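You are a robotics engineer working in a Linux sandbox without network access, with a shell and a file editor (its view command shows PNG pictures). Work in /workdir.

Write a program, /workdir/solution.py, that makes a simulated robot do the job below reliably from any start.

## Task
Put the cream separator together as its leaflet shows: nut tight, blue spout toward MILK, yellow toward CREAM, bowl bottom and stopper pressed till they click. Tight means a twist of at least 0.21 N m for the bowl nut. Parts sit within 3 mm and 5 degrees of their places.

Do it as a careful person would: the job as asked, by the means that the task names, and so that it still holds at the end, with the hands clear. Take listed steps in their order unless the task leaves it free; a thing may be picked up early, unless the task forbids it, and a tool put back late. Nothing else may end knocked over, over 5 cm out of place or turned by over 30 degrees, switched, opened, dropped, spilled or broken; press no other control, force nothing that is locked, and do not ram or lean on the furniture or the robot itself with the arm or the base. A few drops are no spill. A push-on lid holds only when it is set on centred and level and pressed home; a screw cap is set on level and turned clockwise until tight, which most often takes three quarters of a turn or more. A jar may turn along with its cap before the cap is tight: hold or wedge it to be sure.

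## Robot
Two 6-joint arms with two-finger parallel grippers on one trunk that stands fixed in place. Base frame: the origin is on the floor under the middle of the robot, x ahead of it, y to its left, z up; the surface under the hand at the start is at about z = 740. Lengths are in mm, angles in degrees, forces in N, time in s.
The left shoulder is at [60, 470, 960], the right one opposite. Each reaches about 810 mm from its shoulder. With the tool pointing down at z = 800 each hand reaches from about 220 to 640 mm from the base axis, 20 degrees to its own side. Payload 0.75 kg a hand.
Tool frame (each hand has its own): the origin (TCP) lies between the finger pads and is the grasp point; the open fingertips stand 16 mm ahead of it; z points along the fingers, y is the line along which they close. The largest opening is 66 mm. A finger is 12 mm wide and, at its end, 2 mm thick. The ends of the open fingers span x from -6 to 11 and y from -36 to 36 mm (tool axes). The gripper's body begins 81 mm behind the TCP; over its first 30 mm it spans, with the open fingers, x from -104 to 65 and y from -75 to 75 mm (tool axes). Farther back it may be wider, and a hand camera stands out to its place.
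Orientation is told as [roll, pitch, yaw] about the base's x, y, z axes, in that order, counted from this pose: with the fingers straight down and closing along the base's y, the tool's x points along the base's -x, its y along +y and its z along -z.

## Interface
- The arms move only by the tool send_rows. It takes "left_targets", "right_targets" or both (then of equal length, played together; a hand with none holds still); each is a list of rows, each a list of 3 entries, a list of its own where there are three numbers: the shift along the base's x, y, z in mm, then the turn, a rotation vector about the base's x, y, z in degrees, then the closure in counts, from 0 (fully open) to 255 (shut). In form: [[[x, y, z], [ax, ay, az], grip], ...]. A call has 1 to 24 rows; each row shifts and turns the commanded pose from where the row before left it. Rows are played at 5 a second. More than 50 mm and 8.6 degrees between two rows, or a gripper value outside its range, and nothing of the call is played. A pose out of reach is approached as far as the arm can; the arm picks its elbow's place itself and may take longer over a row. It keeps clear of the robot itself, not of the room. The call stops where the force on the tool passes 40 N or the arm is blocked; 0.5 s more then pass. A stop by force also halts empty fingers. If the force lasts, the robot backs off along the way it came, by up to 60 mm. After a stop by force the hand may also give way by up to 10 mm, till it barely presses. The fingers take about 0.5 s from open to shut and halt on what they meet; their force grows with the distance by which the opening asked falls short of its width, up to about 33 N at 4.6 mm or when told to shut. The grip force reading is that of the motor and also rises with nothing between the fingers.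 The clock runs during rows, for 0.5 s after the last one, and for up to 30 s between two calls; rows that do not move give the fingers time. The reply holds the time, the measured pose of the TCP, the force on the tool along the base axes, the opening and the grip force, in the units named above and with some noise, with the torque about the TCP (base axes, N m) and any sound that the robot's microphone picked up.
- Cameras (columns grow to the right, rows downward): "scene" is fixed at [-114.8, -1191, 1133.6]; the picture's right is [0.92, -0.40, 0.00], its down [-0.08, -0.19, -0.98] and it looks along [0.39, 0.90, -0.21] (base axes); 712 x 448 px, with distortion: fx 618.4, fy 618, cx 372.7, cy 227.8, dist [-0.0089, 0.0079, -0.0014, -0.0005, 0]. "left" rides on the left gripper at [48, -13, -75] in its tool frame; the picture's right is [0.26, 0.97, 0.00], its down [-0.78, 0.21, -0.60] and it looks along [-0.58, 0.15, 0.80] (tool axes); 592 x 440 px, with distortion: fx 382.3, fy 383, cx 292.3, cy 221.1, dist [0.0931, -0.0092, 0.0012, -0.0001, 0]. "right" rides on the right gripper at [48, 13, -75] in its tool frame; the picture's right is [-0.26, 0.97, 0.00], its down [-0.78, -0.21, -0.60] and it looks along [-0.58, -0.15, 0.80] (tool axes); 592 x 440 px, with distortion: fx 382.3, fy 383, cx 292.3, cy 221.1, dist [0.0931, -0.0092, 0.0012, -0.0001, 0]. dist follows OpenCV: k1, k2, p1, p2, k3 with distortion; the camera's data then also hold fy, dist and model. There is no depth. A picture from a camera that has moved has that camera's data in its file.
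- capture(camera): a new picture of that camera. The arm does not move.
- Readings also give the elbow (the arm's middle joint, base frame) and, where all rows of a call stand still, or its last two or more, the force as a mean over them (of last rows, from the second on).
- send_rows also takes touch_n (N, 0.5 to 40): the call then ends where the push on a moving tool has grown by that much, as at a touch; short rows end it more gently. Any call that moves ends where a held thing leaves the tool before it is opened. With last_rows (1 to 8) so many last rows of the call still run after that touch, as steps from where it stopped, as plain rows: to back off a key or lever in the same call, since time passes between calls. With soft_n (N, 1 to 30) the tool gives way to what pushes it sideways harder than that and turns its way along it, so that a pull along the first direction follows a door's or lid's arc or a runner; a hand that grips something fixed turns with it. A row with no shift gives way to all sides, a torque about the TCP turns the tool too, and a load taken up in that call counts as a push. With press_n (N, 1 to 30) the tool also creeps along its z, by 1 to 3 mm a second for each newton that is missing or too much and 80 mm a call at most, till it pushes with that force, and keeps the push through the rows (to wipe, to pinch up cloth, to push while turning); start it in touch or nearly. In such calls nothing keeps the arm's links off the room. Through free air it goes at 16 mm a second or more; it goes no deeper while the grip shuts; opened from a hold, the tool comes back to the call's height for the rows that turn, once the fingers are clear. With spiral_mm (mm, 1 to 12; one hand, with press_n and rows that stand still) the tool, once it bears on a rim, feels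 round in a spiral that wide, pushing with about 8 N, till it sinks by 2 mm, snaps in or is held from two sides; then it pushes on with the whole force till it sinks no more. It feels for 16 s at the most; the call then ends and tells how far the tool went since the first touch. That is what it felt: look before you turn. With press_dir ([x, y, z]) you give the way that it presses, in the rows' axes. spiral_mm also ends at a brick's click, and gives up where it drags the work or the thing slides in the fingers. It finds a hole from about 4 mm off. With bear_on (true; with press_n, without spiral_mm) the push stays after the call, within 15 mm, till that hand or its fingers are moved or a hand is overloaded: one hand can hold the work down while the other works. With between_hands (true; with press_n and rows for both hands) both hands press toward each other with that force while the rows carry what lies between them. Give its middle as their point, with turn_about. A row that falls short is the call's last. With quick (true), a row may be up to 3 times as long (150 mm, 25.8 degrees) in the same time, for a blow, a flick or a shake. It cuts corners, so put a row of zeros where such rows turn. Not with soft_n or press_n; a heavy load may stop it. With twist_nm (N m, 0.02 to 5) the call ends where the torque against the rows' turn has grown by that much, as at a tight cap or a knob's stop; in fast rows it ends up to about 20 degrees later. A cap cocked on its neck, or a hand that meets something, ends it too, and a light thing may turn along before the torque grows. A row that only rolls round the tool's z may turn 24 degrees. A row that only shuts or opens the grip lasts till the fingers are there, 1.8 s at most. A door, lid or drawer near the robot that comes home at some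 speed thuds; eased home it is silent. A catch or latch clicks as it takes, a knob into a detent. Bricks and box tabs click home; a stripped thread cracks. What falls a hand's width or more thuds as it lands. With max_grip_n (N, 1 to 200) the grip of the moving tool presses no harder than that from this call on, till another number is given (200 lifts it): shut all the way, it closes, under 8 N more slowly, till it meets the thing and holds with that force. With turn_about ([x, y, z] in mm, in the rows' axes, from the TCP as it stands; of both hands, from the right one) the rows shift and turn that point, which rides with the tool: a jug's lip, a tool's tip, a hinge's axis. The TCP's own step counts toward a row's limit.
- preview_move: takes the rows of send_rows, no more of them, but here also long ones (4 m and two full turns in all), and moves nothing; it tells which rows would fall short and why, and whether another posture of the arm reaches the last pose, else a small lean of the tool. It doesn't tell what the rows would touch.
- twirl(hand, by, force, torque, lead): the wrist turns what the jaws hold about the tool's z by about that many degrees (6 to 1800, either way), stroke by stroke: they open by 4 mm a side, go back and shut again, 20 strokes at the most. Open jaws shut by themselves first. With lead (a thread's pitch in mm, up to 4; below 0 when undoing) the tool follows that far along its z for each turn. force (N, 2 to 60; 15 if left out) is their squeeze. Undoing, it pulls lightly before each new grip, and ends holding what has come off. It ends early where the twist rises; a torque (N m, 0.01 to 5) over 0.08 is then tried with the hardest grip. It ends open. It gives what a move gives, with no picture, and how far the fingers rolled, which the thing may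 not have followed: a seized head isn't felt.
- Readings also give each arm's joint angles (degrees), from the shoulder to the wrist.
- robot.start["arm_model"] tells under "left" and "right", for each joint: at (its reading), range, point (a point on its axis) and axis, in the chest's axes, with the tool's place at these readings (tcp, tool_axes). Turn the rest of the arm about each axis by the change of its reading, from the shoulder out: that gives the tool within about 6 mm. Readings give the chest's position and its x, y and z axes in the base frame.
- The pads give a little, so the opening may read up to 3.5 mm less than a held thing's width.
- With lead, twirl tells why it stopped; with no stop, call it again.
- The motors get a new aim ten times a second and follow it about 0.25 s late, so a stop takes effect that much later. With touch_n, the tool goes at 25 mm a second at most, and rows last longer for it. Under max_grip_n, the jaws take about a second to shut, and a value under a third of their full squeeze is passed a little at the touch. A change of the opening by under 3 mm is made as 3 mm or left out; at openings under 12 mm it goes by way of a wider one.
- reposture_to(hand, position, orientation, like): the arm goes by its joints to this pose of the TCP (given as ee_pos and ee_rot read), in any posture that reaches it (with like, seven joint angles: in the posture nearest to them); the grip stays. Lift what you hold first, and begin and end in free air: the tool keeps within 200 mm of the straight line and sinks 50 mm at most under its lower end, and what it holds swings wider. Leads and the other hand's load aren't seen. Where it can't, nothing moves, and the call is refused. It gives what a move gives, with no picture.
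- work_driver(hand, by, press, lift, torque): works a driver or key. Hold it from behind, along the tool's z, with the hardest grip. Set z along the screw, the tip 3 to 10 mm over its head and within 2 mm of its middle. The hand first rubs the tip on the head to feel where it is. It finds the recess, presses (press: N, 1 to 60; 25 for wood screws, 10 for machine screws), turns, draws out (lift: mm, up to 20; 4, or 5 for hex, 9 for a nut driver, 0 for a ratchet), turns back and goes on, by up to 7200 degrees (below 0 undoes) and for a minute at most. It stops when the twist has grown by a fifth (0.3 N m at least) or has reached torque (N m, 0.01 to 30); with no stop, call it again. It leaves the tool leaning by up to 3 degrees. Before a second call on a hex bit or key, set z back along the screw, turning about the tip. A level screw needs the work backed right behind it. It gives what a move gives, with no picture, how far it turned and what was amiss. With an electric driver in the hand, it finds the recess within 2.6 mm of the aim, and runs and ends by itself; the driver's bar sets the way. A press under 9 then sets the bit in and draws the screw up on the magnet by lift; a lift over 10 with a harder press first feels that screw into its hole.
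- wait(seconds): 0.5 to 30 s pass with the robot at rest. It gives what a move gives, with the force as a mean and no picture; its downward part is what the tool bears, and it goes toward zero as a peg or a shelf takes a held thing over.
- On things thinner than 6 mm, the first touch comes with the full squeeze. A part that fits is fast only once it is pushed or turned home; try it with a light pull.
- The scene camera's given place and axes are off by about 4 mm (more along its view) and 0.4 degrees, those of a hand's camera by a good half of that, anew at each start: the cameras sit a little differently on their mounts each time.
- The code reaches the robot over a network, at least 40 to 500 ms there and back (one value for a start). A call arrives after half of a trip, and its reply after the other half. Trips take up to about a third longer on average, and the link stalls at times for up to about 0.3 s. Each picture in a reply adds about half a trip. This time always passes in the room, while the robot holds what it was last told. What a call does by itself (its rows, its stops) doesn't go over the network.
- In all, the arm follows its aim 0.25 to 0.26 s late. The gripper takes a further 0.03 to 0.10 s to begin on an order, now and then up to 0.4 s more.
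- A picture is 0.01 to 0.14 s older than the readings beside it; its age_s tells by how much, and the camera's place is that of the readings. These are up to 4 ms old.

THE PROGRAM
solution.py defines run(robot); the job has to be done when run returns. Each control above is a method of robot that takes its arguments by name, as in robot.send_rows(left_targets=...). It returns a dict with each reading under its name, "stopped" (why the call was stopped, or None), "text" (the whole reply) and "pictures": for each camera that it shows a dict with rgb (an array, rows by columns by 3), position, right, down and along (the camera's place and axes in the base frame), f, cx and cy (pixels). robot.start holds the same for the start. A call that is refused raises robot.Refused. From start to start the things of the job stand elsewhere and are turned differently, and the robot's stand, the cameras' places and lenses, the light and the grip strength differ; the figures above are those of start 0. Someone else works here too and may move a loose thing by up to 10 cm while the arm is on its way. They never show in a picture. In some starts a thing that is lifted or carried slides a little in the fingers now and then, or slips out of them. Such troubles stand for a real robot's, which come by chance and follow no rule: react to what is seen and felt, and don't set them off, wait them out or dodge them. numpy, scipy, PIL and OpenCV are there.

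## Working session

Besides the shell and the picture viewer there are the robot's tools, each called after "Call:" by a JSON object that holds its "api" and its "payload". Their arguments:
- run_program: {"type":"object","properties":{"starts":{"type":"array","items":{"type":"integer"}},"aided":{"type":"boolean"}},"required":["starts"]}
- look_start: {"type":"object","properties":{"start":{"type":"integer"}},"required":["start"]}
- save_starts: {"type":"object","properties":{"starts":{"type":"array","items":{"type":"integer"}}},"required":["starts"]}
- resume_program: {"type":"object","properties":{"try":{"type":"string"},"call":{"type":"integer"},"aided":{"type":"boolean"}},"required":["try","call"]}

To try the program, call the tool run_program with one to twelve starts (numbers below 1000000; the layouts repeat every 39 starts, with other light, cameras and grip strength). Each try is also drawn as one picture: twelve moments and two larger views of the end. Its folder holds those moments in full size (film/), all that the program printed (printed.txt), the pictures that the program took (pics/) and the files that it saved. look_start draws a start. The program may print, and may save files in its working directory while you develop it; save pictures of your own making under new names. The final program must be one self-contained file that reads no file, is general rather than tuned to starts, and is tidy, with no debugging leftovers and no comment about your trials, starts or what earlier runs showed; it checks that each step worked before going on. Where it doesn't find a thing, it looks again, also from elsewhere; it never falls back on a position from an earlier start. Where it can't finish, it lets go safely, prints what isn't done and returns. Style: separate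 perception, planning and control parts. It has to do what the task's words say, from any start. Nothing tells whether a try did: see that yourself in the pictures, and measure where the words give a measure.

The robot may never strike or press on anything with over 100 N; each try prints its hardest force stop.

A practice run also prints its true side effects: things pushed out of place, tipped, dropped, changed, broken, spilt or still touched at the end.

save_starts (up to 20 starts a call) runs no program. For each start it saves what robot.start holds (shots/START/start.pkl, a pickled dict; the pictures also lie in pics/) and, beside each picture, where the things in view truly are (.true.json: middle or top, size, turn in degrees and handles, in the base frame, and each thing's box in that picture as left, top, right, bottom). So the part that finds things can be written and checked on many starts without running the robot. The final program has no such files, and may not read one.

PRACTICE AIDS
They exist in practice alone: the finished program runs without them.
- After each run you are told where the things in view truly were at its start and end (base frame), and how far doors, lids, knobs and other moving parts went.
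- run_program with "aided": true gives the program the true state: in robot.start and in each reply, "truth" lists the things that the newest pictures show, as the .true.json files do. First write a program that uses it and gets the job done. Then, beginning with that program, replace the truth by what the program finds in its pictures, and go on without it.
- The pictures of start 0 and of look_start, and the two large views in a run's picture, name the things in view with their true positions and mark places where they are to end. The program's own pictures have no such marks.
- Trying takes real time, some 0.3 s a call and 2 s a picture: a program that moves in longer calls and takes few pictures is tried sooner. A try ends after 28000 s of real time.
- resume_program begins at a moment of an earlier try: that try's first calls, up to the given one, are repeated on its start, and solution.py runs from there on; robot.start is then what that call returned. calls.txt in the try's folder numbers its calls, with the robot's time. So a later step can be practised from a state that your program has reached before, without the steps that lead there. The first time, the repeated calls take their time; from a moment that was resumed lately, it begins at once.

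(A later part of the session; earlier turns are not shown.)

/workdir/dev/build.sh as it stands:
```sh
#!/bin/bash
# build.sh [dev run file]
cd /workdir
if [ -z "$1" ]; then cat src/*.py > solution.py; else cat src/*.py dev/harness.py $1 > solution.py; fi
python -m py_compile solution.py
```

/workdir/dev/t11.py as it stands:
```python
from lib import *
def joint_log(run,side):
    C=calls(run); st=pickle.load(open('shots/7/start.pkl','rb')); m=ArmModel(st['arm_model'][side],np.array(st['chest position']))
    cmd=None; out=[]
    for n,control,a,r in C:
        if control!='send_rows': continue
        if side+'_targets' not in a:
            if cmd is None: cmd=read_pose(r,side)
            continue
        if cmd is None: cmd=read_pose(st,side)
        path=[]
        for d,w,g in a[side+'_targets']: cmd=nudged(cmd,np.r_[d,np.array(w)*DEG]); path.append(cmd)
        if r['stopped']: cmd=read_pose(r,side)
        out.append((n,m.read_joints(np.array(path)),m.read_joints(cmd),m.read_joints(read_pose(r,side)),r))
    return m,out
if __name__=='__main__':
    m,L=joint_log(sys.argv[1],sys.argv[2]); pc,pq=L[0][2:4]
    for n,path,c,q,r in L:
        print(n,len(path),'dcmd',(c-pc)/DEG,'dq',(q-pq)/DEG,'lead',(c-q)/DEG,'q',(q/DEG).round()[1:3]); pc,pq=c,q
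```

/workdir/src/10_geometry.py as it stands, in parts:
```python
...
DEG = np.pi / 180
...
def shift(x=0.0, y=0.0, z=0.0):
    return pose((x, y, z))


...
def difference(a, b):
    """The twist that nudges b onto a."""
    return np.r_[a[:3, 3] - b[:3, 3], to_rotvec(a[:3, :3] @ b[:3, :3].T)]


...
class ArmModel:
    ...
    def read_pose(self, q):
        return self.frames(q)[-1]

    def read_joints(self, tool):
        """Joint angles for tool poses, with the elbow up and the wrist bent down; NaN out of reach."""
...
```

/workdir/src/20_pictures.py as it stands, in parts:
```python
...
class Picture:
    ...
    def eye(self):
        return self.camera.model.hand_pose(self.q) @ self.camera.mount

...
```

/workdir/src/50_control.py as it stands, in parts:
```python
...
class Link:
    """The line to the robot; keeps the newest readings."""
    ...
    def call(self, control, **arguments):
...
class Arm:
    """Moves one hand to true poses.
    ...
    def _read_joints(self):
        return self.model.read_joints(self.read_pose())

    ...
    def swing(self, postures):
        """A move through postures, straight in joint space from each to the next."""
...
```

```bash
cd /workdir; export OMP_NUM_THREADS=1; python dev/t11.py 009 right | cut -c1-200
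```

```text
1 9 dcmd [0. 0. 0. 0. 0. 0.] dq [0. 0. 0. 0. 0. 0.] lead [ 0.2   0.62 -1.49 -0.55  0.22  0.19] q [30. 67.]
2 1 dcmd [0.08 0.19 0.21 0.12 0.12 0.1 ] dq [-0.    0.44 -0.3   0.3   0.07 -0.05] lead [ 0.28  0.37 -0.98 -0.73  0.27  0.34] q [31. 67.]
3 1 dcmd [0.08 0.19 0.21 0.12 0.12 0.1 ] dq [-0.01  0.34 -0.08  0.1   0.34 -0.02] lead [ 0.37  0.22 -0.7  -0.7   0.05  0.46] q [31. 67.]
4 1 dcmd [0.08 0.19 0.21 0.12 0.12 0.1 ] dq [-0.01  0.2   0.01  0.1   0.1  -0.02] lead [ 0.46  0.22 -0.49 -0.68  0.08  0.58] q [31. 67.]
5 1 dcmd [0.08 0.19 0.21 0.12 0.12 0.1 ] dq [-0.01  0.15 -0.03  0.1   0.08 -0.03] lead [ 0.55  0.26 -0.26 -0.66  0.12  0.7 ] q [31. 66.]
6 1 dcmd [0.08 0.19 0.21 0.12 0.12 0.1 ] dq [ 0.08  0.26  0.08 -0.01  0.07  0.08] lead [ 0.55  0.2  -0.13 -0.53  0.17  0.72] q [32. 67.]
7 1 dcmd [0.08 0.19 0.21 0.12 0.12 0.1 ] dq [0.17 0.19 0.37 0.09 0.03 0.15] lead [ 0.46  0.2  -0.29 -0.5   0.26  0.67] q [32. 67.]
8 1 dcmd [0.08 0.19 0.21 0.12 0.12 0.1 ] dq [ 0.01  0.02  0.68  0.1  -0.1  -0.01] lead [ 0.52  0.37 -0.76 -0.48  0.48  0.77] q [32. 68.]
9 1 dcmd [0.08 0.19 0.21 0.12 0.12 0.1 ] dq [ 0.13  0.01  0.1   0.1  -0.01  0.01] lead [ 0.47  0.55 -0.66 -0.45  0.61  0.86] q [32. 68.]
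10 1 dcmd [0.08 0.19 0.21 0.12 0.12 0.1 ] dq [0.07 0.14 0.32 0.2  0.12 0.54] lead [ 0.48  0.6  -0.77 -0.54  0.61  0.42] q [32. 68.]
11 1 dcmd [0.08 0.19 0.21 0.12 0.12 0.1 ] dq [0.1  0.25 0.1  0.31 0.24 0.06] lead [ 0.46  0.54 -0.66 -0.72  0.49  0.46] q [32. 68.]
12 1 dcmd [0.08 0.19 0.21 0.12 0.12 0.1 ] dq [ 0.04  0.1   0.24  0.   -0.04  0.03] lead [ 0.5   0.63 -0.69 -0.6   0.65  0.53] q [32. 68.]
13 1 dcmd [0.08 0.19 0.21 0.12 0.12 0.1 ] dq [0.07 0.31 0.07 0.31 0.21 0.13] lead [ 0.51  0.52 -0.55 -0.79  0.56  0.5 ] q [33. 68.]
14 1 dcmd [0.08 0.19 0.21 0.12 0.12 0.1 ] dq [ 0.11  0.16  0.32 -0.09  0.02  0.13] lead [ 0.48  0.55 -0.66 -0.58  0.66  0.47] q [33. 69.]
15 1 dcmd [0.08 0.19 0.21 0.12 0.12 0.1 ] dq [ 0.18  0.38 -0.07  0.02  0.48  0.2 ] lead [ 0.38  0.36 -0.38 -0.48  0.3   0.37] q [33. 69.]
16 1 dcmd [0.08 0.19 0.21 0.12 0.12 0.1 ] dq [0.08 0.19 0.26 0.12 0.24 0.07] lead [ 0.38  0.35 -0.43 -0.47  0.17  0.4 ] q [33. 69.]
17 1 dcmd [0.08 0.19 0.21 0.12 0.12 0.1 ] dq [ 0.03  0.03  0.62  0.12 -0.16  0.11] lead [ 0.43  0.52 -0.84 -0.47  0.45  0.39] q [33. 70.]
18 1 dcmd [0.08 0.19 0.21 0.12 0.12 0.1 ] dq [ 0.12  0.29 -0.14  0.12  0.34  0.12] lead [ 0.39  0.42 -0.49 -0.47  0.23  0.38] q [34. 69.]
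19 1 dcmd [0.08 0.19 0.21 0.12 0.12 0.1 ] dq [ 0.08  0.17  0.24  0.11 -0.01 -0.04] lead [ 0.39  0.44 -0.52 -0.45  0.36  0.52] q [34. 70.]
20 1 dcmd [0.08 0.19 0.21 0.12 0.12 0.1 ] dq [ 0.02  0.29 -0.03  0.32  0.23  0.08] lead [ 0.45  0.35 -0.29 -0.66  0.25  0.54] q [34. 70.]
21 1 dcmd [0.08 0.19 0.21 0.12 0.12 0.1 ] dq [ 0.21 -0.01  0.4  -0.08  0.01  0.12] lead [ 0.32  0.56 -0.49 -0.45  0.36  0.51] q [34. 70.]
22 1 dcmd [-0.08 -0.19 -0.21 -0.12 -0.12 -0.1 ] dq [-0.01  0.14 -0.02  0.01  0.28  0.01] lead [ 0.25  0.22 -0.67 -0.59 -0.04  0.4 ] q [34. 70.]
23 1 dcmd [-0.08 -0.19 -0.21 -0.12 -0.12 -0.1 ] dq [-0.08  0.    0.    0.09 -0.2  -0.1 ] lead [ 0.25  0.02 -0.88 -0.8   0.05  0.41] q [34. 70.]
24 1 dcmd [-0.08 -0.19 -0.21 -0.12 -0.12 -0.1 ] dq [-0.02 -0.01  0.06 -0.22 -0.14 -0.09] lead [ 0.18 -0.16 -1.14 -0.7   0.07  0.4 ] q [34. 70.]
25 1 dcmd [-0.08 -0.19 -0.21 -0.12 -0.12 -0.1 ] dq [-0.02 -0.03 -0.45 -0.   -0.02  0.08] lead [ 0.12 -0.32 -0.9  -0.82 -0.03  0.22] q [34. 70.]
26 1 dcmd [-0.08 -0.19 -0.21 -0.12 -0.12 -0.1 ] dq [-0.21  0.07 -0.17 -0.02  0.01 -0.21] lead [ 0.25 -0.59 -0.94 -0.92 -0.16  0.33] q [34. 69.]
27 1 dcmd [-0.08 -0.19 -0.21 -0.12 -0.12 -0.1 ] dq [-0.02  0.   -0.36 -0.32 -0.23  0.01] lead [ 0.2  -0.78 -0.78 -0.73 -0.05  0.22] q [34. 69.]
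28 1 dcmd [-0.08 -0.19 -0.21 -0.12 -0.12 -0.1 ] dq [-0.02 -0.06 -0.07 -0.11 -0.26 -0.02] lead [ 0.14 -0.91 -0.92 -0.74  0.09  0.13] q [34. 69.]
29 1 dcmd [-0.08 -0.19 -0.21 -0.12 -0.12 -0.1 ] dq [ 0.04  0.   -0.22 -0.21  0.02 -0.03] lead [ 0.02 -1.11 -0.91 -0.65 -0.05  0.06] q [34. 69.]
30 1 dcmd [-0.08 -0.19 -0.21 -0.12 -0.12 -0.1 ] dq [-0.23 -0.11 -0.2   0.08 -0.18 -0.15] lead [ 0.18 -1.19 -0.91 -0.86  0.02  0.12] q [34. 69.]
31 1 dcmd [-0.08 -0.19 -0.21 -0.12 -0.12 -0.1 ] dq [-0.02 -0.12 -0.23 -0.01 -0.15 -0.03] lead [ 0.12 -1.27 -0.89 -0.97  0.05  0.04] q [34. 68.]
32 1 dcmd [-0.08 -0.19 -0.21 -0.12 -0.12 -0.1 ] dq [-0.15 -0.14 -0.2  -0.01 -0.05 -0.15] lead [ 0.19 -1.32 -0.9  -1.08 -0.01  0.09] q [34. 68.]
33 1 dcmd [-0.08 -0.19 -0.21 -0.12 -0.12 -0.1 ] dq [-0.24 -0.21 -0.11 -0.23 -0.07 -0.4 ] lead [ 0.35 -1.31 -1.   -0.98 -0.07  0.4 ] q [34. 68.]
34 1 dcmd [-0.08 -0.19 -0.21 -0.12 -0.12 -0.1 ] dq [ 0.01 -0.08 -0.24 -0.1  -0.08  0.03] lead [ 0.25 -1.42 -0.97 -0.99 -0.11  0.27] q [34. 68.]
35 1 dcmd [-0.08 -0.19 -0.21 -0.12 -0.12 -0.1 ] dq [-0.03 -0.16 -0.48 -0.41 -0.05 -0.07] lead [ 0.21 -1.45 -0.69 -0.7  -0.18  0.24] q [33. 67.]
36 1 dcmd [-0.08 -0.19 -0.21 -0.12 -0.12 -0.1 ] dq [-0.09 -0.19 -0.07 -0.   -0.14 -0.09] lead [ 0.22 -1.45 -0.83 -0.82 -0.16  0.23] q [33. 67.]
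37 1 dcmd [-0.08 -0.19 -0.21 -0.12 -0.12 -0.1 ] dq [-0.05 -0.25 -0.31 -0.31 -0.13 -0.  ] lead [ 0.19 -1.39 -0.73 -0.64 -0.14  0.14] q [33. 67.]
38 1 dcmd [-0.08 -0.19 -0.21 -0.12 -0.12 -0.1 ] dq [-0.02 -0.32  0.06 -0.   -0.24 -0.02] lead [ 0.12 -1.27 -1.   -0.76 -0.02  0.06] q [33. 67.]
39 1 dcmd [-0.08 -0.19 -0.21 -0.12 -0.12 -0.1 ] dq [-0.13 -0.03 -0.38  0.    0.01 -0.13] lead [ 0.17 -1.43 -0.83 -0.89 -0.15  0.09] q [33. 67.]
40 1 dcmd [-0.08 -0.19 -0.21 -0.12 -0.12 -0.1 ] dq [ 0.02 -0.27 -0.14 -0.3  -0.19 -0.33] lead [ 0.07 -1.36 -0.9  -0.71 -0.08  0.32] q [32. 67.]
41 1 dcmd [-0.08 -0.19 -0.21 -0.12 -0.12 -0.1 ] dq [-0.13 -0.04 -0.5   0.01  0.04 -0.13] lead [ 0.12 -1.51 -0.61 -0.84 -0.24  0.35] q [32. 66.]
42 1 dcmd [0.08 0.19 0.21 0.12 0.12 0.1 ] dq [-0.01 -0.25  0.02  0.01 -0.27 -0.01] lead [ 0.21 -1.06 -0.42 -0.72  0.14  0.46] q [32. 66.]
43 1 dcmd [0.08 0.19 0.21 0.12 0.12 0.1 ] dq [ 0.   -0.01 -0.01  0.1   0.12  0.09] lead [ 0.29 -0.87 -0.2  -0.7   0.15  0.48] q [32. 66.]
44 1 dcmd [0.08 0.19 0.21 0.12 0.12 0.1 ] dq [-0.02 -0.09  0.15 -0.    0.04 -0.02] lead [ 0.39 -0.58 -0.15 -0.58  0.23  0.6 ] q [32. 66.]
45 1 dcmd [0.08 0.19 0.21 0.12 0.12 0.1 ] dq [ 0.03  0.    0.55  0.3  -0.05 -0.03] lead [ 0.44 -0.39 -0.49 -0.75  0.4   0.73] q [32. 67.]
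46 1 dcmd [0.08 0.19 0.21 0.12 0.12 0.1 ] dq [ 0.03  0.07 -0.12 -0.01  0.64  0.05] lead [ 0.49 -0.27 -0.17 -0.62 -0.12  0.78] q [32. 67.]
47 1 dcmd [0.08 0.19 0.21 0.12 0.12 0.1 ] dq [ 0.17 -0.03  0.32 -0.   -0.1   0.16] lead [ 0.41 -0.04 -0.28 -0.5   0.09  0.71] q [32. 67.]
48 1 dcmd [0.08 0.19 0.21 0.12 0.12 0.1 ] dq [ 0.   -0.03  0.11  0.1   0.11  0.39] lead [ 0.49  0.18 -0.19 -0.47  0.1   0.42] q [32. 67.]
49 1 dcmd [0.08 0.19 0.21 0.12 0.12 0.1 ] dq [ 0.2  -0.02  0.58  0.1  -0.16  0.18] lead [ 0.37  0.4  -0.56 -0.45  0.39  0.35] q [32. 68.]
50 1 dcmd [0.08 0.19 0.21 0.12 0.12 0.1 ] dq [0.05 0.35 0.05 0.21 0.4  0.02] lead [ 0.4   0.24 -0.4  -0.54  0.11  0.42] q [32. 68.]
51 1 dcmd [0.08 0.19 0.21 0.12 0.12 0.1 ] dq [-0.    0.08  0.2   0.1   0.02 -0.02] lead [ 0.48  0.35 -0.39 -0.52  0.2   0.54] q [32. 68.]
52 1 dcmd [0.08 0.19 0.21 0.12 0.12 0.1 ] dq [0.08 0.32 0.2  0.31 0.38 0.05] lead [ 0.48  0.23 -0.38 -0.71 -0.06  0.59] q [33. 68.]
53 1 dcmd [0.08 0.19 0.21 0.12 0.12 0.1 ] dq [0.03 0.06 0.   0.1  0.04 0.02] lead [ 0.53  0.36 -0.17 -0.69  0.02  0.68] q [33. 68.]
54 1 dcmd [0.08 0.19 0.21 0.12 0.12 0.1 ] dq [ 0.29  0.19  0.21 -0.09 -0.01  0.21] lead [ 0.32  0.37 -0.18 -0.47  0.15  0.57] q [33. 68.]
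55 1 dcmd [0.08 0.19 0.21 0.12 0.12 0.1 ] dq [0.13 0.   0.46 0.01 0.03 0.13] lead [ 0.26  0.56 -0.43 -0.36  0.23  0.54] q [33. 69.]
56 1 dcmd [0.08 0.19 0.21 0.12 0.12 0.1 ] dq [ 0.01  0.28  0.31  0.34 -0.01  0.36] lead [ 0.33  0.47 -0.53 -0.58  0.36  0.28] q [33. 69.]
57 1 dcmd [0.08 0.19 0.21 0.12 0.12 0.1 ] dq [ 0.15 -0.01  0.26  0.01  0.05  0.05] lead [ 0.26  0.67 -0.58 -0.47  0.44  0.32] q [33. 69.]
58 1 dcmd [0.08 0.19 0.21 0.12 0.12 0.1 ] dq [0.02 0.26 0.13 0.32 0.1  0.08] lead [ 0.32  0.6  -0.5  -0.67  0.46  0.35] q [34. 69.]
59 1 dcmd [0.08 0.19 0.21 0.12 0.12 0.1 ] dq [ 0.04  0.19  0.18  0.    0.03 -0.06] lead [ 0.36  0.6  -0.47 -0.55  0.55  0.51] q [34. 70.]
60 1 dcmd [0.08 0.19 0.21 0.12 0.12 0.1 ] dq [0.05 0.47 0.16 0.13 0.56 0.06] lead [ 0.39  0.33 -0.42 -0.56  0.1   0.55] q [34. 70.]
61 1 dcmd [0.08 0.19 0.21 0.12 0.12 0.1 ] dq [ 0.16  0.01  0.49  0.02 -0.31  0.14] lead [ 0.31  0.51 -0.71 -0.46  0.53  0.51] q [34. 70.]
62 1 dcmd [-0.08 -0.19 -0.21 -0.12 -0.12 -0.1 ] dq [-0.01  0.18 -0.15 -0.01  0.28 -0.09] lead [ 0.23  0.14 -0.76 -0.58  0.13  0.5 ] q [34. 70.]
63 1 dcmd [-0.08 -0.19 -0.21 -0.12 -0.12 -0.1 ] dq [-0.01 -0.01 -0.09 -0.   -0.   -0.01] lead [ 0.16 -0.05 -0.88 -0.7   0.01  0.41] q [34. 70.]
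64 1 dcmd [-0.08 -0.19 -0.21 -0.12 -0.12 -0.1 ] dq [-0.1  -0.04  0.02 -0.12 -0.17 -0.09] lead [ 0.18 -0.2  -1.1  -0.7   0.06  0.4 ] q [34. 70.]
65 1 dcmd [-0.08 -0.19 -0.21 -0.12 -0.12 -0.1 ] dq [-0.07 -0.   -0.28 -0.01 -0.12  0.02] lead [ 0.18 -0.39 -1.03 -0.82  0.06  0.28] q [34. 70.]
66 1 dcmd [-0.08 -0.19 -0.21 -0.12 -0.12 -0.1 ] dq [-0.05  0.05 -0.25 -0.32  0.11 -0.1 ] lead [ 0.15 -0.64 -0.99 -0.62 -0.17  0.28] q [34. 70.]
67 1 dcmd [-0.08 -0.19 -0.21 -0.12 -0.12 -0.1 ] dq [-0.22 -0.02 -0.48 -0.03 -0.19 -0.22] lead [ 0.29 -0.81 -0.71 -0.71 -0.1   0.4 ] q [34. 69.]
68 1 dcmd [-0.08 -0.19 -0.21 -0.12 -0.12 -0.1 ] dq [-0.01 -0.    0.   -0.11 -0.39 -0.01] lead [ 0.22 -1.   -0.92 -0.73  0.18  0.32] q [34. 69.]
69 1 dcmd [-0.08 -0.19 -0.21 -0.12 -0.12 -0.1 ] dq [ 0.03 -0.02 -0.13 -0.2   0.05  0.06] lead [ 0.11 -1.17 -1.   -0.65  0.    0.15] q [34. 69.]
70 1 dcmd [-0.08 -0.19 -0.21 -0.12 -0.12 -0.1 ] dq [ 0.01 -0.13 -0.06 -0.   -0.11  0.01] lead [ 0.02 -1.23 -1.15 -0.77 -0.01  0.05] q [34. 69.]
71 1 dcmd [-0.08 -0.19 -0.21 -0.12 -0.12 -0.1 ] dq [-0.22 -0.1  -0.23 -0.02 -0.06 -0.12] lead [ 0.17 -1.32 -1.13 -0.87 -0.06  0.07] q [34. 69.]
72 1 dcmd [-0.08 -0.19 -0.21 -0.12 -0.12 -0.1 ] dq [-0.11 -0.2  -0.27 -0.32 -0.02 -0.16] lead [ 0.19 -1.32 -1.06 -0.67 -0.16  0.13] q [34. 68.]
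73 1 dcmd [-0.08 -0.19 -0.21 -0.12 -0.12 -0.1 ] dq [-0.06 -0.28 -0.36 -0.01 -0.26 -0.07] lead [ 0.18 -1.23 -0.91 -0.78 -0.03  0.1 ] q [34. 68.]
74 1 dcmd [-0.08 -0.19 -0.21 -0.12 -0.12 -0.1 ] dq [-0.11 -0.23 -0.04 -0.   -0.23 -0.01] lead [ 0.2  -1.19 -1.08 -0.9   0.08  0.01] q [33. 68.]
75 1 dcmd [-0.08 -0.19 -0.21 -0.12 -0.12 -0.1 ] dq [-0.19 -0.14 -0.3  -0.02 -0.04 -0.69] lead [ 0.31 -1.25 -0.99 -1.    0.    0.6 ] q [33. 68.]
76 1 dcmd [-0.08 -0.19 -0.21 -0.12 -0.12 -0.1 ] dq [-0.04 -0.23 -0.27 -0.1   0.   -0.02] lead [ 0.27 -1.21 -0.92 -1.02 -0.12  0.52] q [33. 67.]
77 1 dcmd [-0.08 -0.19 -0.21 -0.12 -0.12 -0.1 ] dq [-0.   -0.1  -0.63 -0.4  -0.17 -0.04] lead [ 0.19 -1.3  -0.5  -0.74 -0.07  0.46] q [33. 67.]
78 1 dcmd [-0.08 -0.19 -0.21 -0.12 -0.12 -0.1 ] dq [-0.02 -0.33  0.02 -0.1  -0.29 -0.01] lead [ 0.13 -1.17 -0.73 -0.77  0.1   0.37] q [33. 67.]
79 1 dcmd [-0.08 -0.19 -0.21 -0.12 -0.12 -0.1 ] dq [-0.02 -0.13 -0.06 -0.1   0.08  0.  ] lead [ 0.07 -1.24 -0.88 -0.79 -0.1   0.27] q [32. 67.]
80 1 dcmd [-0.08 -0.19 -0.21 -0.12 -0.12 -0.1 ] dq [-0.17 -0.17 -0.07  0.01 -0.36 -0.08] lead [ 0.16 -1.26 -1.02 -0.91  0.14  0.25] q [32. 67.]
81 1 dcmd [-0.08 -0.19 -0.21 -0.12 -0.12 -0.1 ] dq [-0.15 -0.32 -0.29 -0.09  0.01 -0.23] lead [ 0.23 -1.13 -0.94 -0.95  0.01  0.38] q [32. 66.]
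```

```bash
cd /workdir; export OMP_NUM_THREADS=1; cat > dev/t12.py <<'E'
from t11 import *
m,L=joint_log('009','right')
print(L[5][4]['text'])
for n,path,c,q,r in L[0:62:1]:
    j=np.delete(r['right_joint angles'],2)
    e=difference(m.read_pose(q),m.read_pose(c))/[1,1,1,DEG,DEG,DEG]
    print(n,r['time_s'],j,'q-j',(q/DEG-j),'c-j',c/DEG-j,'err',e[:3].round(1))
E
cd dev; python t12.py 2>&1 | cut -c1-220 || true; cd ..; python dev/t12.py | cut -c1-220
```

```text
Traceback (most recent call last):
  File "/workdir/dev/t12.py", line 2, in <module>
    m,L=joint_log('009','right')
        ~~~~~~~~~^^^^^^^^^^^^^^^
  File "/workdir/dev/t11.py", line 3, in joint_log
    C=calls(run); st=pickle.load(open('shots/7/start.pkl','rb')); m=ArmModel(st['arm_model'][side],np.array(st['chest position']))
                                 ~~~~^^^^^^^^^^^^^^^^^^^^^^^^^^
FileNotFoundError: [Errno 2] No such file or directory: 'shots/7/start.pkl'
time_s: 6.6
left_ee_pos: [342.3, 85.3, 1040.7]
left_ee_rot: [0.7, 0.5, -0.2]
left_ft_force: [-0.5, -0.2, -0.4]
left_wrist_torque: [-0.03, -0.02, -0.03]
left_opening: 66.1
left_grasp_force: 0.0
left_joint angles: [53.7, 25.4, 0.0, 58.0, 0.0, 97.6, 53.5]
left_elbow: [167.9, 323.0, 1205.8]
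right_ee_pos: [477.3, -175.4, 942.0]
right_ee_rot: [1.4, -1.7, 35.0]
right_ft_force: [0.6, -1.0, 1.1]
right_wrist_torque: [-0.03, -0.04, 0.0]
right_opening: 66.1
right_grasp_force: 0.0
right_joint angles: [34.7, 31.7, 0.0, 66.5, 1.4, 80.2, -0.6]
right_elbow: [231.0, -352.0, 1184.0]
right joints allow a turn about the tool's z of: [170.0, -170.0]
chest position: [-0.0, 0.0, 960.0]
chest axes: [[1.0, 0.0, 0.0], [0.0, 1.0, 0.0], [0.0, 0.0, 1.0]]
1 2.4 [34.6 30.3 66.8  0.8 79.6 -0.6] q-j [ 0.02 -0.07  0.09  0.04 -0.12  0.06] c-j [ 0.22  0.55 -1.4  -0.51  0.1   0.25] err [-4.4 -3.  -2.5]
2 3.2 [34.6 30.7 66.5  1.2 79.6 -0.7] q-j [ 0.02 -0.03  0.09 -0.06 -0.05  0.11] c-j [ 0.3   0.34 -0.89 -0.79  0.22  0.45] err [-2.5 -1.8 -1.9]
3 4.0 [34.6 31.  66.5  1.3 79.9 -0.7] q-j [ 0.01  0.01  0.01 -0.06 -0.01  0.09] c-j [ 0.38  0.24 -0.68 -0.76  0.04  0.55] err [-1.6 -2.3 -1.7]
4 4.9 [34.6 31.2 66.5  1.4 80.1 -0.7] q-j [ 0.    0.01  0.02 -0.06 -0.12  0.07] c-j [ 0.46  0.23 -0.48 -0.74 -0.04  0.65] err [-0.4 -2.4 -0.6]
5 5.7 [34.6 31.4 66.5  1.4 80.1 -0.7] q-j [-0.01 -0.04 -0.01  0.04 -0.04  0.04] c-j [ 0.54  0.22 -0.27 -0.62  0.08  0.75] err [ 1.  -2.5  1. ]
6 6.6 [34.7 31.7 66.5  1.4 80.2 -0.6] q-j [-0.03 -0.08  0.06  0.03 -0.07  0.02] c-j [ 0.52  0.12 -0.06 -0.5   0.1   0.75] err [ 1.9 -2.4  1.1]
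7 7.5 [34.9 31.8 66.9  1.5 80.2 -0.5] q-j [-0.06  0.01  0.04  0.03 -0.04  0.08] c-j [ 0.4   0.21 -0.25 -0.47  0.22  0.75] err [ 1.2 -2.1  0.3]
8 8.3 [34.9 31.8 67.6  1.6 80.1 -0.5] q-j [-0.05  0.03  0.02  0.03 -0.04  0.07] c-j [ 0.48  0.4  -0.74 -0.45  0.44  0.85] err [ 0.6 -3.3 -0.6]
9 9.1 [35.  31.8 67.7  1.7 80.1 -0.4] q-j [-0.02  0.04  0.02  0.03 -0.05 -0.01] c-j [ 0.46  0.59 -0.64 -0.43  0.56  0.85] err [ 1.2 -2.4  1.5]
10 9.9 [35.  32.  67.9  2.  80.3  0.1] q-j [ 0.06 -0.01  0.14 -0.07 -0.13  0.03] c-j [ 0.54  0.59 -0.63 -0.61  0.48  0.45] err [ 0.7 -2.5  1.4]
11 10.7 [35.2 32.3 68.1  2.2 80.5  0.2] q-j [-0.04 -0.06  0.04  0.04 -0.09 -0.01] c-j [ 0.42  0.48 -0.62 -0.68  0.4   0.45] err [ 0.2 -1.8  1.4]
12 11.5 [35.2 32.4 68.3  2.2 80.5  0.2] q-j [-0.   -0.06  0.08  0.04 -0.14  0.02] c-j [ 0.5   0.57 -0.61 -0.56  0.51  0.55] err [ 1.1 -2.1  2.1]
13 12.4 [35.3 32.6 68.5  2.5 80.6  0.3] q-j [-0.03  0.05 -0.05  0.06 -0.02  0.05] c-j [ 0.48  0.57 -0.61 -0.74  0.53  0.55] err [ 0.9 -1.5  1.8]
14 13.2 [35.3 32.9 68.7  2.5 80.7  0.4] q-j [ 0.08 -0.09  0.06 -0.03 -0.1   0.08] c-j [ 0.56  0.46 -0.6  -0.61  0.55  0.54] err [ 1.1 -1.9  1.5]
15 14.0 [35.5 33.1 68.8  2.5 81.1  0.6] q-j [ 0.06  0.1  -0.11 -0.01 -0.02  0.08] c-j [ 0.44  0.45 -0.49 -0.49  0.27  0.44] err [ 0.7 -1.5  1.2]
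16 14.9 [35.7 33.4 68.9  2.6 81.4  0.7] q-j [-0.06 -0.01  0.05  0.   -0.08  0.04] c-j [ 0.32  0.35 -0.38 -0.47  0.09  0.44] err [ 0.1 -1.9  1. ]
17 15.7 [35.7 33.4 69.5  2.8 81.2  0.7] q-j [-0.03  0.02  0.06 -0.08 -0.04  0.15] c-j [ 0.4   0.54 -0.78 -0.55  0.41  0.54] err [-0.3 -2.7  0.3]
18 16.7 [35.8 33.6 69.6  2.9 81.4  0.8] q-j [-0.01  0.11 -0.17 -0.06  0.1   0.17] c-j [ 0.38  0.53 -0.67 -0.52  0.33  0.54] err [ 0.2 -2.   1.2]
19 17.6 [35.9 33.9 69.6  3.  81.5  0.9] q-j [-0.04 -0.01  0.06 -0.05 -0.    0.02] c-j [ 0.36  0.43 -0.46 -0.5   0.35  0.54] err [ 0.5 -1.9  1.2]
20 18.4 [35.9 34.1 69.7  3.2 81.7  1. ] q-j [-0.02  0.07 -0.07  0.08  0.02  0.01] c-j [ 0.44  0.42 -0.35 -0.58  0.27  0.54] err [ 0.9 -1.3  1.6]
21 19.2 [36.1 34.2 70.   3.2 81.7  1.1] q-j [-0.   -0.04  0.04 -0.    0.03  0.03] c-j [ 0.32  0.52 -0.45 -0.46  0.39  0.54] err [ 0.4 -1.2  2.4]
22 20.1 [36.1 34.3 70.   3.2 82.1  1.1] q-j [-0.01  0.    0.01  0.01 -0.09  0.04] c-j [ 0.24  0.22 -0.65 -0.58 -0.13  0.44] err [-2.4 -1.8 -1.2]
23 20.9 [36.  34.3 70.   3.3 81.8  1. ] q-j [ 0.01  0.01  0.02 -0.    0.01  0.03] c-j [ 0.26  0.03 -0.86 -0.8   0.05  0.44] err [-3.5 -1.8 -3.9]
24 21.7 [36.  34.3 70.   3.1 81.8  1. ] q-j [-0.01 -0.    0.07 -0.02 -0.13 -0.06] c-j [ 0.18 -0.17 -1.07 -0.72 -0.07  0.34] err [-4.7 -2.4 -6.8]
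25 22.6 [36.  34.3 69.5  3.1 81.8  0.9] q-j [-0.02 -0.03  0.12 -0.02 -0.15  0.12] c-j [ 0.1  -0.36 -0.78 -0.85 -0.19  0.34] err [-4.8 -1.2 -7. ]
26 23.4 [35.7 34.3 69.5  3.1 81.7  0.8] q-j [ 0.07  0.04 -0.04 -0.05 -0.05  0.02] c-j [ 0.32 -0.55 -0.98 -0.97 -0.21  0.34] err [-5.  -2.3 -9.4]
27 24.2 [35.7 34.3 69.1  2.8 81.4  0.7] q-j [ 0.04  0.04 -0.01 -0.06  0.02  0.13] c-j [ 0.24 -0.75 -0.79 -0.79 -0.03  0.34] err [ -4.   -1.9 -10.5]
28 25.0 [35.7 34.3 69.   2.6 81.2  0.7] q-j [ 0.02 -0.02  0.02  0.03 -0.04  0.11] c-j [ 0.16 -0.94 -0.9  -0.71  0.05  0.24] err [ -4.5  -1.6 -12.3]
29 25.8 [35.7 34.3 68.8  2.5 81.2  0.7] q-j [ 0.05 -0.02  0.   -0.09 -0.02  0.08] c-j [ 0.08 -1.13 -0.91 -0.74 -0.07  0.15] err [ -5.4  -1.4 -14. ]
30 26.6 [35.5 34.2 68.6  2.5 81.   0.6] q-j [ 0.02 -0.03 -0.   -0.   -0.    0.03] c-j [ 0.2  -1.23 -0.91 -0.86  0.01  0.15] err [ -4.8  -1.7 -14.8]
31 27.4 [35.5 34.1 68.3  2.5 81.   0.6] q-j [ 0.   -0.05  0.07 -0.01 -0.16  0.  ] c-j [ 0.12 -1.32 -0.82 -0.98 -0.1   0.05] err [ -5.2  -0.9 -15.5]
32 28.2 [35.3 33.9 68.2  2.5 80.8  0.4] q-j [ 0.05  0.01 -0.03 -0.03 -0.01  0.05] c-j [ 0.24 -1.31 -0.93 -1.11 -0.02  0.15] err [ -5.2  -1.2 -16. ]
33 29.1 [35.1 33.7 68.1  2.3 80.7  0. ] q-j [ 0.01  0.   -0.04 -0.05  0.03  0.05] c-j [ 0.36 -1.31 -1.04 -1.03 -0.04  0.45] err [ -4.6  -2.9 -16.5]
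34 29.9 [35.1 33.6 67.8  2.1 80.7  0. ] q-j [ 0.02  0.02  0.02  0.04 -0.05  0.08] c-j [ 0.28 -1.4  -0.94 -0.95 -0.16  0.35] err [ -5.1  -2.2 -17.3]
35 30.7 [35.1 33.5 67.3  1.8 80.7 -0.1] q-j [-0.01 -0.04  0.04 -0.07 -0.1   0.11] c-j [ 0.2  -1.49 -0.65 -0.77 -0.28  0.35] err [ -3.9  -2.1 -16.3]
36 31.5 [35.  33.3 67.2  1.8 80.5 -0.1] q-j [ 0.   -0.03  0.07 -0.07 -0.04  0.02] c-j [ 0.22 -1.48 -0.76 -0.9  -0.2   0.25] err [ -4.5  -2.  -17.2]
37 32.3 [34.9 33.  67.   1.5 80.3 -0.2] q-j [ 0.05  0.01 -0.04 -0.08  0.02  0.11] c-j [ 0.24 -1.38 -0.77 -0.72 -0.12  0.25] err [ -3.8  -2.  -16.2]
38 33.2 [34.9 32.7 67.   1.4 80.1 -0.2] q-j [ 0.03 -0.    0.03  0.02 -0.02  0.09] c-j [ 0.16 -1.27 -0.98 -0.74 -0.04  0.15] err [ -4.8  -1.5 -16.5]
39 34.0 [34.8 32.6 66.7  1.4 80.1 -0.3] q-j [ 0.01  0.07 -0.05  0.02 -0.02  0.06] c-j [ 0.18 -1.36 -0.88 -0.86 -0.16  0.15] err [ -4.5  -1.4 -17.2]
40 34.9 [34.8 32.5 66.4  1.1 80.1 -0.6] q-j [ 0.03 -0.1   0.11  0.03 -0.2   0.03] c-j [ 0.1  -1.46 -0.79 -0.69 -0.28  0.35] err [ -4.7  -1.1 -17. ]
41 35.7 [34.7 32.4 65.9  1.1 80.  -0.7] q-j [-0.   -0.04  0.11  0.03 -0.06 -0.  ] c-j [ 0.12 -1.55 -0.5  -0.81 -0.3   0.35] err [ -4.1  -0.7 -16.9]
42 36.5 [34.7 32.1 66.   1.1 79.7 -0.7] q-j [-0.01  0.01  0.03  0.04 -0.02 -0.01] c-j [ 0.2  -1.06 -0.39 -0.69  0.12  0.45] err [ -1.6  -0.4 -11.8]
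43 37.3 [34.7 32.1 66.   1.2 79.8 -0.7] q-j [-0.01  0.    0.02  0.03 -0.01  0.07] c-j [ 0.28 -0.86 -0.18 -0.66  0.14  0.55] err [-0.3 -0.5 -8.8]
44 38.2 [34.7 32.1 66.   1.2 79.9 -0.7] q-j [-0.03 -0.09  0.17  0.03 -0.07  0.05] c-j [ 0.36 -0.67  0.02 -0.54  0.16  0.65] err [ 0.9 -1.2 -5.9]
45 39.1 [34.7 32.1 66.6  1.5 79.9 -0.7] q-j [-0.01 -0.09  0.12  0.03 -0.12  0.02] c-j [ 0.44 -0.48 -0.37 -0.72  0.28  0.75] err [ 0.1 -1.6 -6. ]
46 39.9 [34.7 32.1 66.6  1.6 80.5 -0.7] q-j [ 0.03 -0.02  0.01 -0.07 -0.08  0.07] c-j [ 0.52 -0.28 -0.16 -0.7  -0.2   0.85] err [ 0.3 -2.5 -3.3]
47 40.7 [34.9 32.  67.   1.6 80.3 -0.6] q-j [-0.01  0.05 -0.07 -0.08  0.02  0.13] c-j [ 0.4   0.01 -0.35 -0.57  0.12  0.85] err [ 0.4 -2.1 -1.8]
48 41.5 [34.9 32.1 67.   1.6 80.5 -0.1] q-j [-0.01 -0.08  0.05  0.02 -0.07  0.02] c-j [ 0.48  0.1  -0.14 -0.45  0.04  0.45] err [ 1.3 -2.4  0.7]
49 42.3 [35.1 32.  67.6  1.7 80.4  0. ] q-j [-0.01 -0.    0.03  0.02 -0.13  0.1 ] c-j [ 0.36  0.39 -0.54 -0.43  0.26  0.45] err [ 0.3 -1.9  0.6]
50 43.1 [35.1 32.4 67.6  2.  80.8  0.1] q-j [ 0.04 -0.05  0.07 -0.07 -0.13  0.02] c-j [ 0.44  0.19 -0.33 -0.61 -0.02  0.45] err [-0.  -2.1  0.1]
51 43.9 [35.1 32.4 67.8  2.  80.8  0.1] q-j [ 0.03  0.03  0.07  0.03 -0.11  0.  ] c-j [ 0.52  0.38 -0.32 -0.48  0.1   0.55] err [ 0.8 -2.5  1.1]
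52 44.7 [35.2 32.8 68.   2.3 81.2  0.1] q-j [ 0.02 -0.05  0.07  0.05 -0.13  0.05] c-j [ 0.5   0.17 -0.31 -0.66 -0.19  0.65] err [-0.3 -2.4  0.2]
53 45.5 [35.3 32.8 68.   2.4 81.2  0.1] q-j [-0.05  0.01  0.07  0.05 -0.09  0.07] c-j [ 0.48  0.37 -0.11 -0.64 -0.07  0.75] err [ 1.  -2.1  2.4]
54 46.3 [35.5 33.  68.3  2.4 81.2  0.3] q-j [ 0.04 -0.01 -0.02 -0.04 -0.09  0.08] c-j [ 0.36  0.36 -0.2  -0.51  0.05  0.64] err [ 0.7 -0.9  2.4]
55 47.1 [35.7 33.  68.7  2.4 81.2  0.4] q-j [-0.03 -0.    0.04 -0.03 -0.06  0.11] c-j [ 0.24  0.55 -0.39 -0.39  0.17  0.64] err [ 0.1 -1.2  2.7]
56 48.0 [35.7 33.3 69.   2.7 81.2  0.8] q-j [-0.02 -0.02  0.04  0.01 -0.07  0.07] c-j [ 0.32  0.45 -0.48 -0.57  0.29  0.34] err [-0.1 -1.1  1.5]
57 48.8 [35.8 33.3 69.2  2.8 81.2  0.9] q-j [ 0.04 -0.03  0.1  -0.08 -0.02  0.02] c-j [ 0.3   0.64 -0.48 -0.55  0.41  0.34] err [-0.1 -0.8  2.9]
58 49.6 [35.9 33.6 69.4  3.  81.3  0.9] q-j [-0.04 -0.07  0.03  0.04 -0.03  0.1 ] c-j [ 0.28  0.53 -0.47 -0.62  0.43  0.44] err [ 0.2 -0.4  2.7]
59 50.4 [35.9 33.7 69.7  3.1 81.3  0.9] q-j [-0.    0.03 -0.09 -0.05  0.01  0.03] c-j [ 0.36  0.63 -0.56 -0.6   0.55  0.54] err [ 1.  -0.8  2.8]
60 51.2 [36.  34.2 69.7  3.1 82.   1. ] q-j [-0.05 -0.    0.07  0.08 -0.13 -0.01] c-j [ 0.34  0.32 -0.35 -0.48 -0.03  0.54] err [-0.2 -1.8  0.8]
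61 52.1 [36.1 34.2 70.2  3.2 81.7  1. ] q-j [ 0.01  0.01  0.06  0.   -0.14  0.13] c-j [ 0.32  0.52 -0.65 -0.46  0.39  0.64] err [-0.1 -1.4  0.9]
62 52.9 [36.1 34.3 70.2  3.2 81.8  1. ] q-j [ 0.    0.09 -0.09 -0.    0.04  0.04] c-j [ 0.24  0.22 -0.85 -0.58  0.17  0.54] err [-2.4 -1.7 -2.4]
```

```bash
cd /workdir; export OMP_NUM_THREADS=1; cat > dev/e5.py <<'E'

def run(robot):
    link=Link(robot); a=Arm(link,'right'); log=[]
    q0=np.array([35,30,66,0,80,0])*DEG
    a.swing([q0]); c=a.q+a.lead
    def rec(tag,r): log.append((tag,c.copy(),a._read_joints(),np.delete(r['right_joint angles'],2),r['time_s'],r['right_ft_force'],r['right_wrist_torque'],r['right_ee_pos'],r['right_ee_rot']))
    def go(tag,new,n=1,hold=0):
        nonlocal c
        T=a.model.read_pose(np.linspace(c,new,n+1)); rows=[]
        for x,y in zip(T,T[1:]):
            d=difference(y,x); rows.append([d[:3].tolist(),(d[3:]/DEG).tolist(),0])
        rows+=[[[0,0,0],[0,0,0],0]]*hold
        r=link.call('send_rows',right_targets=rows); c=new; rec(tag,r)
    def wait(tag,s): rec(tag,link.call('wait',seconds=s))
    for amp in (3,1,.3,.3,-4,-1,-.3,-.3):
        go('step',c+amp*DEG*np.ones(6),n=3 if abs(amp)>2 else 1)
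        for s in (.5,.5,2): wait('wait',s)
        go('zero',c); go('zero',c,hold=3)
    for j in range(6):
        e=np.eye(6)[j]*DEG
        for sg in (1,-1):
            go(f'big{j}',c+sg*3*e)
            for k in range(8): go(f'one{j}',c+sg*.1*e)
    for ax in range(3):
        for sg in (1,-1):
            go(f'BIG{ax}',a.model.read_joints(shift(*np.eye(3)[ax]*sg*25)@a.model.read_pose(c)))
            for k in range(10): go(f'cart{ax}',a.model.read_joints(shift(*np.eye(3)[ax]*sg*.5)@a.model.read_pose(c)))
    pickle.dump(log,open('log.pkl','wb'))
E
dev/build.sh dev/e5.py
```

```text
(no output)
```

Call:
{"api": "run_program", "payload": {"starts": [7]}}

```text
start 7: the program ran to its end; ended at 207 s after 223 calls; force stops 0; side effects: none; picture: runs/010_start7/film.png
truly, at the start (base frame, mm): rubber ring middle [305.0, 159.0, 751.0], turned -97.0 degrees; steel disc middle [389.0, 23.0, 751.0], turned 34.0 degrees; steel disc middle [436.0, 121.0, 751.0], turned -89.0 degrees; steel disc middle [431.0, 274.0, 751.0], turned -90.0 degrees; brass top disc middle [556.0, 271.0, 751.0], turned -93.0 degrees; bowl hood middle [545.0, 144.0, 772.0], turned -95.0 degrees; blue milk spout middle [284.0, -279.0, 772.0], turned 99.0 degrees; yellow cream spout middle [430.0, -284.0, 766.0], turned -90.0 degrees; float chamber middle [412.0, -467.0, 759.0], turned 177.0 degrees; orange float middle [555.0, -245.0, 752.0], turned 1.0 degrees; milk can middle [601.0, -457.0, 779.0], turned -135.0 degrees; bowl bottom middle [279.0, 7.0, 786.0], turned -86.0 degrees; bowl nut middle [564.0, -22.0, 747.0], turned 139.0 degrees; can stopper middle [477.0, 7.0, 751.0], turned -135.0 degrees; ring rest middle [305.0, 159.0, 744.0], turned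 -97.0 degrees; stopper holder middle [260.0, -100.0, 751.0], turned -90.0 degrees
truly, at the end (base frame, mm): rubber ring middle [305.0, 159.0, 751.0], turned -97.0 degrees; steel disc middle [389.0, 23.0, 751.0], turned 34.0 degrees; steel disc middle [436.0, 121.0, 751.0], turned -89.0 degrees; steel disc middle [431.0, 274.0, 751.0], turned -90.0 degrees; brass top disc middle [556.0, 271.0, 751.0], turned -93.0 degrees; bowl hood middle [545.0, 144.0, 772.0], turned -95.0 degrees; blue milk spout middle [284.0, -279.0, 772.0], turned 99.0 degrees; yellow cream spout middle [430.0, -284.0, 766.0], turned -90.0 degrees; float chamber middle [412.0, -467.0, 759.0], turned 177.0 degrees; orange float middle [555.0, -245.0, 752.0], turned 1.0 degrees; milk can middle [601.0, -457.0, 779.0], turned -135.0 degrees; bowl bottom middle [279.0, 7.0, 786.0], turned -86.0 degrees; bowl nut middle [564.0, -22.0, 747.0], turned 139.0 degrees; can stopper middle [477.0, 7.0, 751.0], turned -135.0 degrees; separator leaflet middle [720.0, -107.0, 873.0], turned -89.0 degrees; ring rest middle [305.0, 159.0, 744.0], turned -97.0 degrees
```

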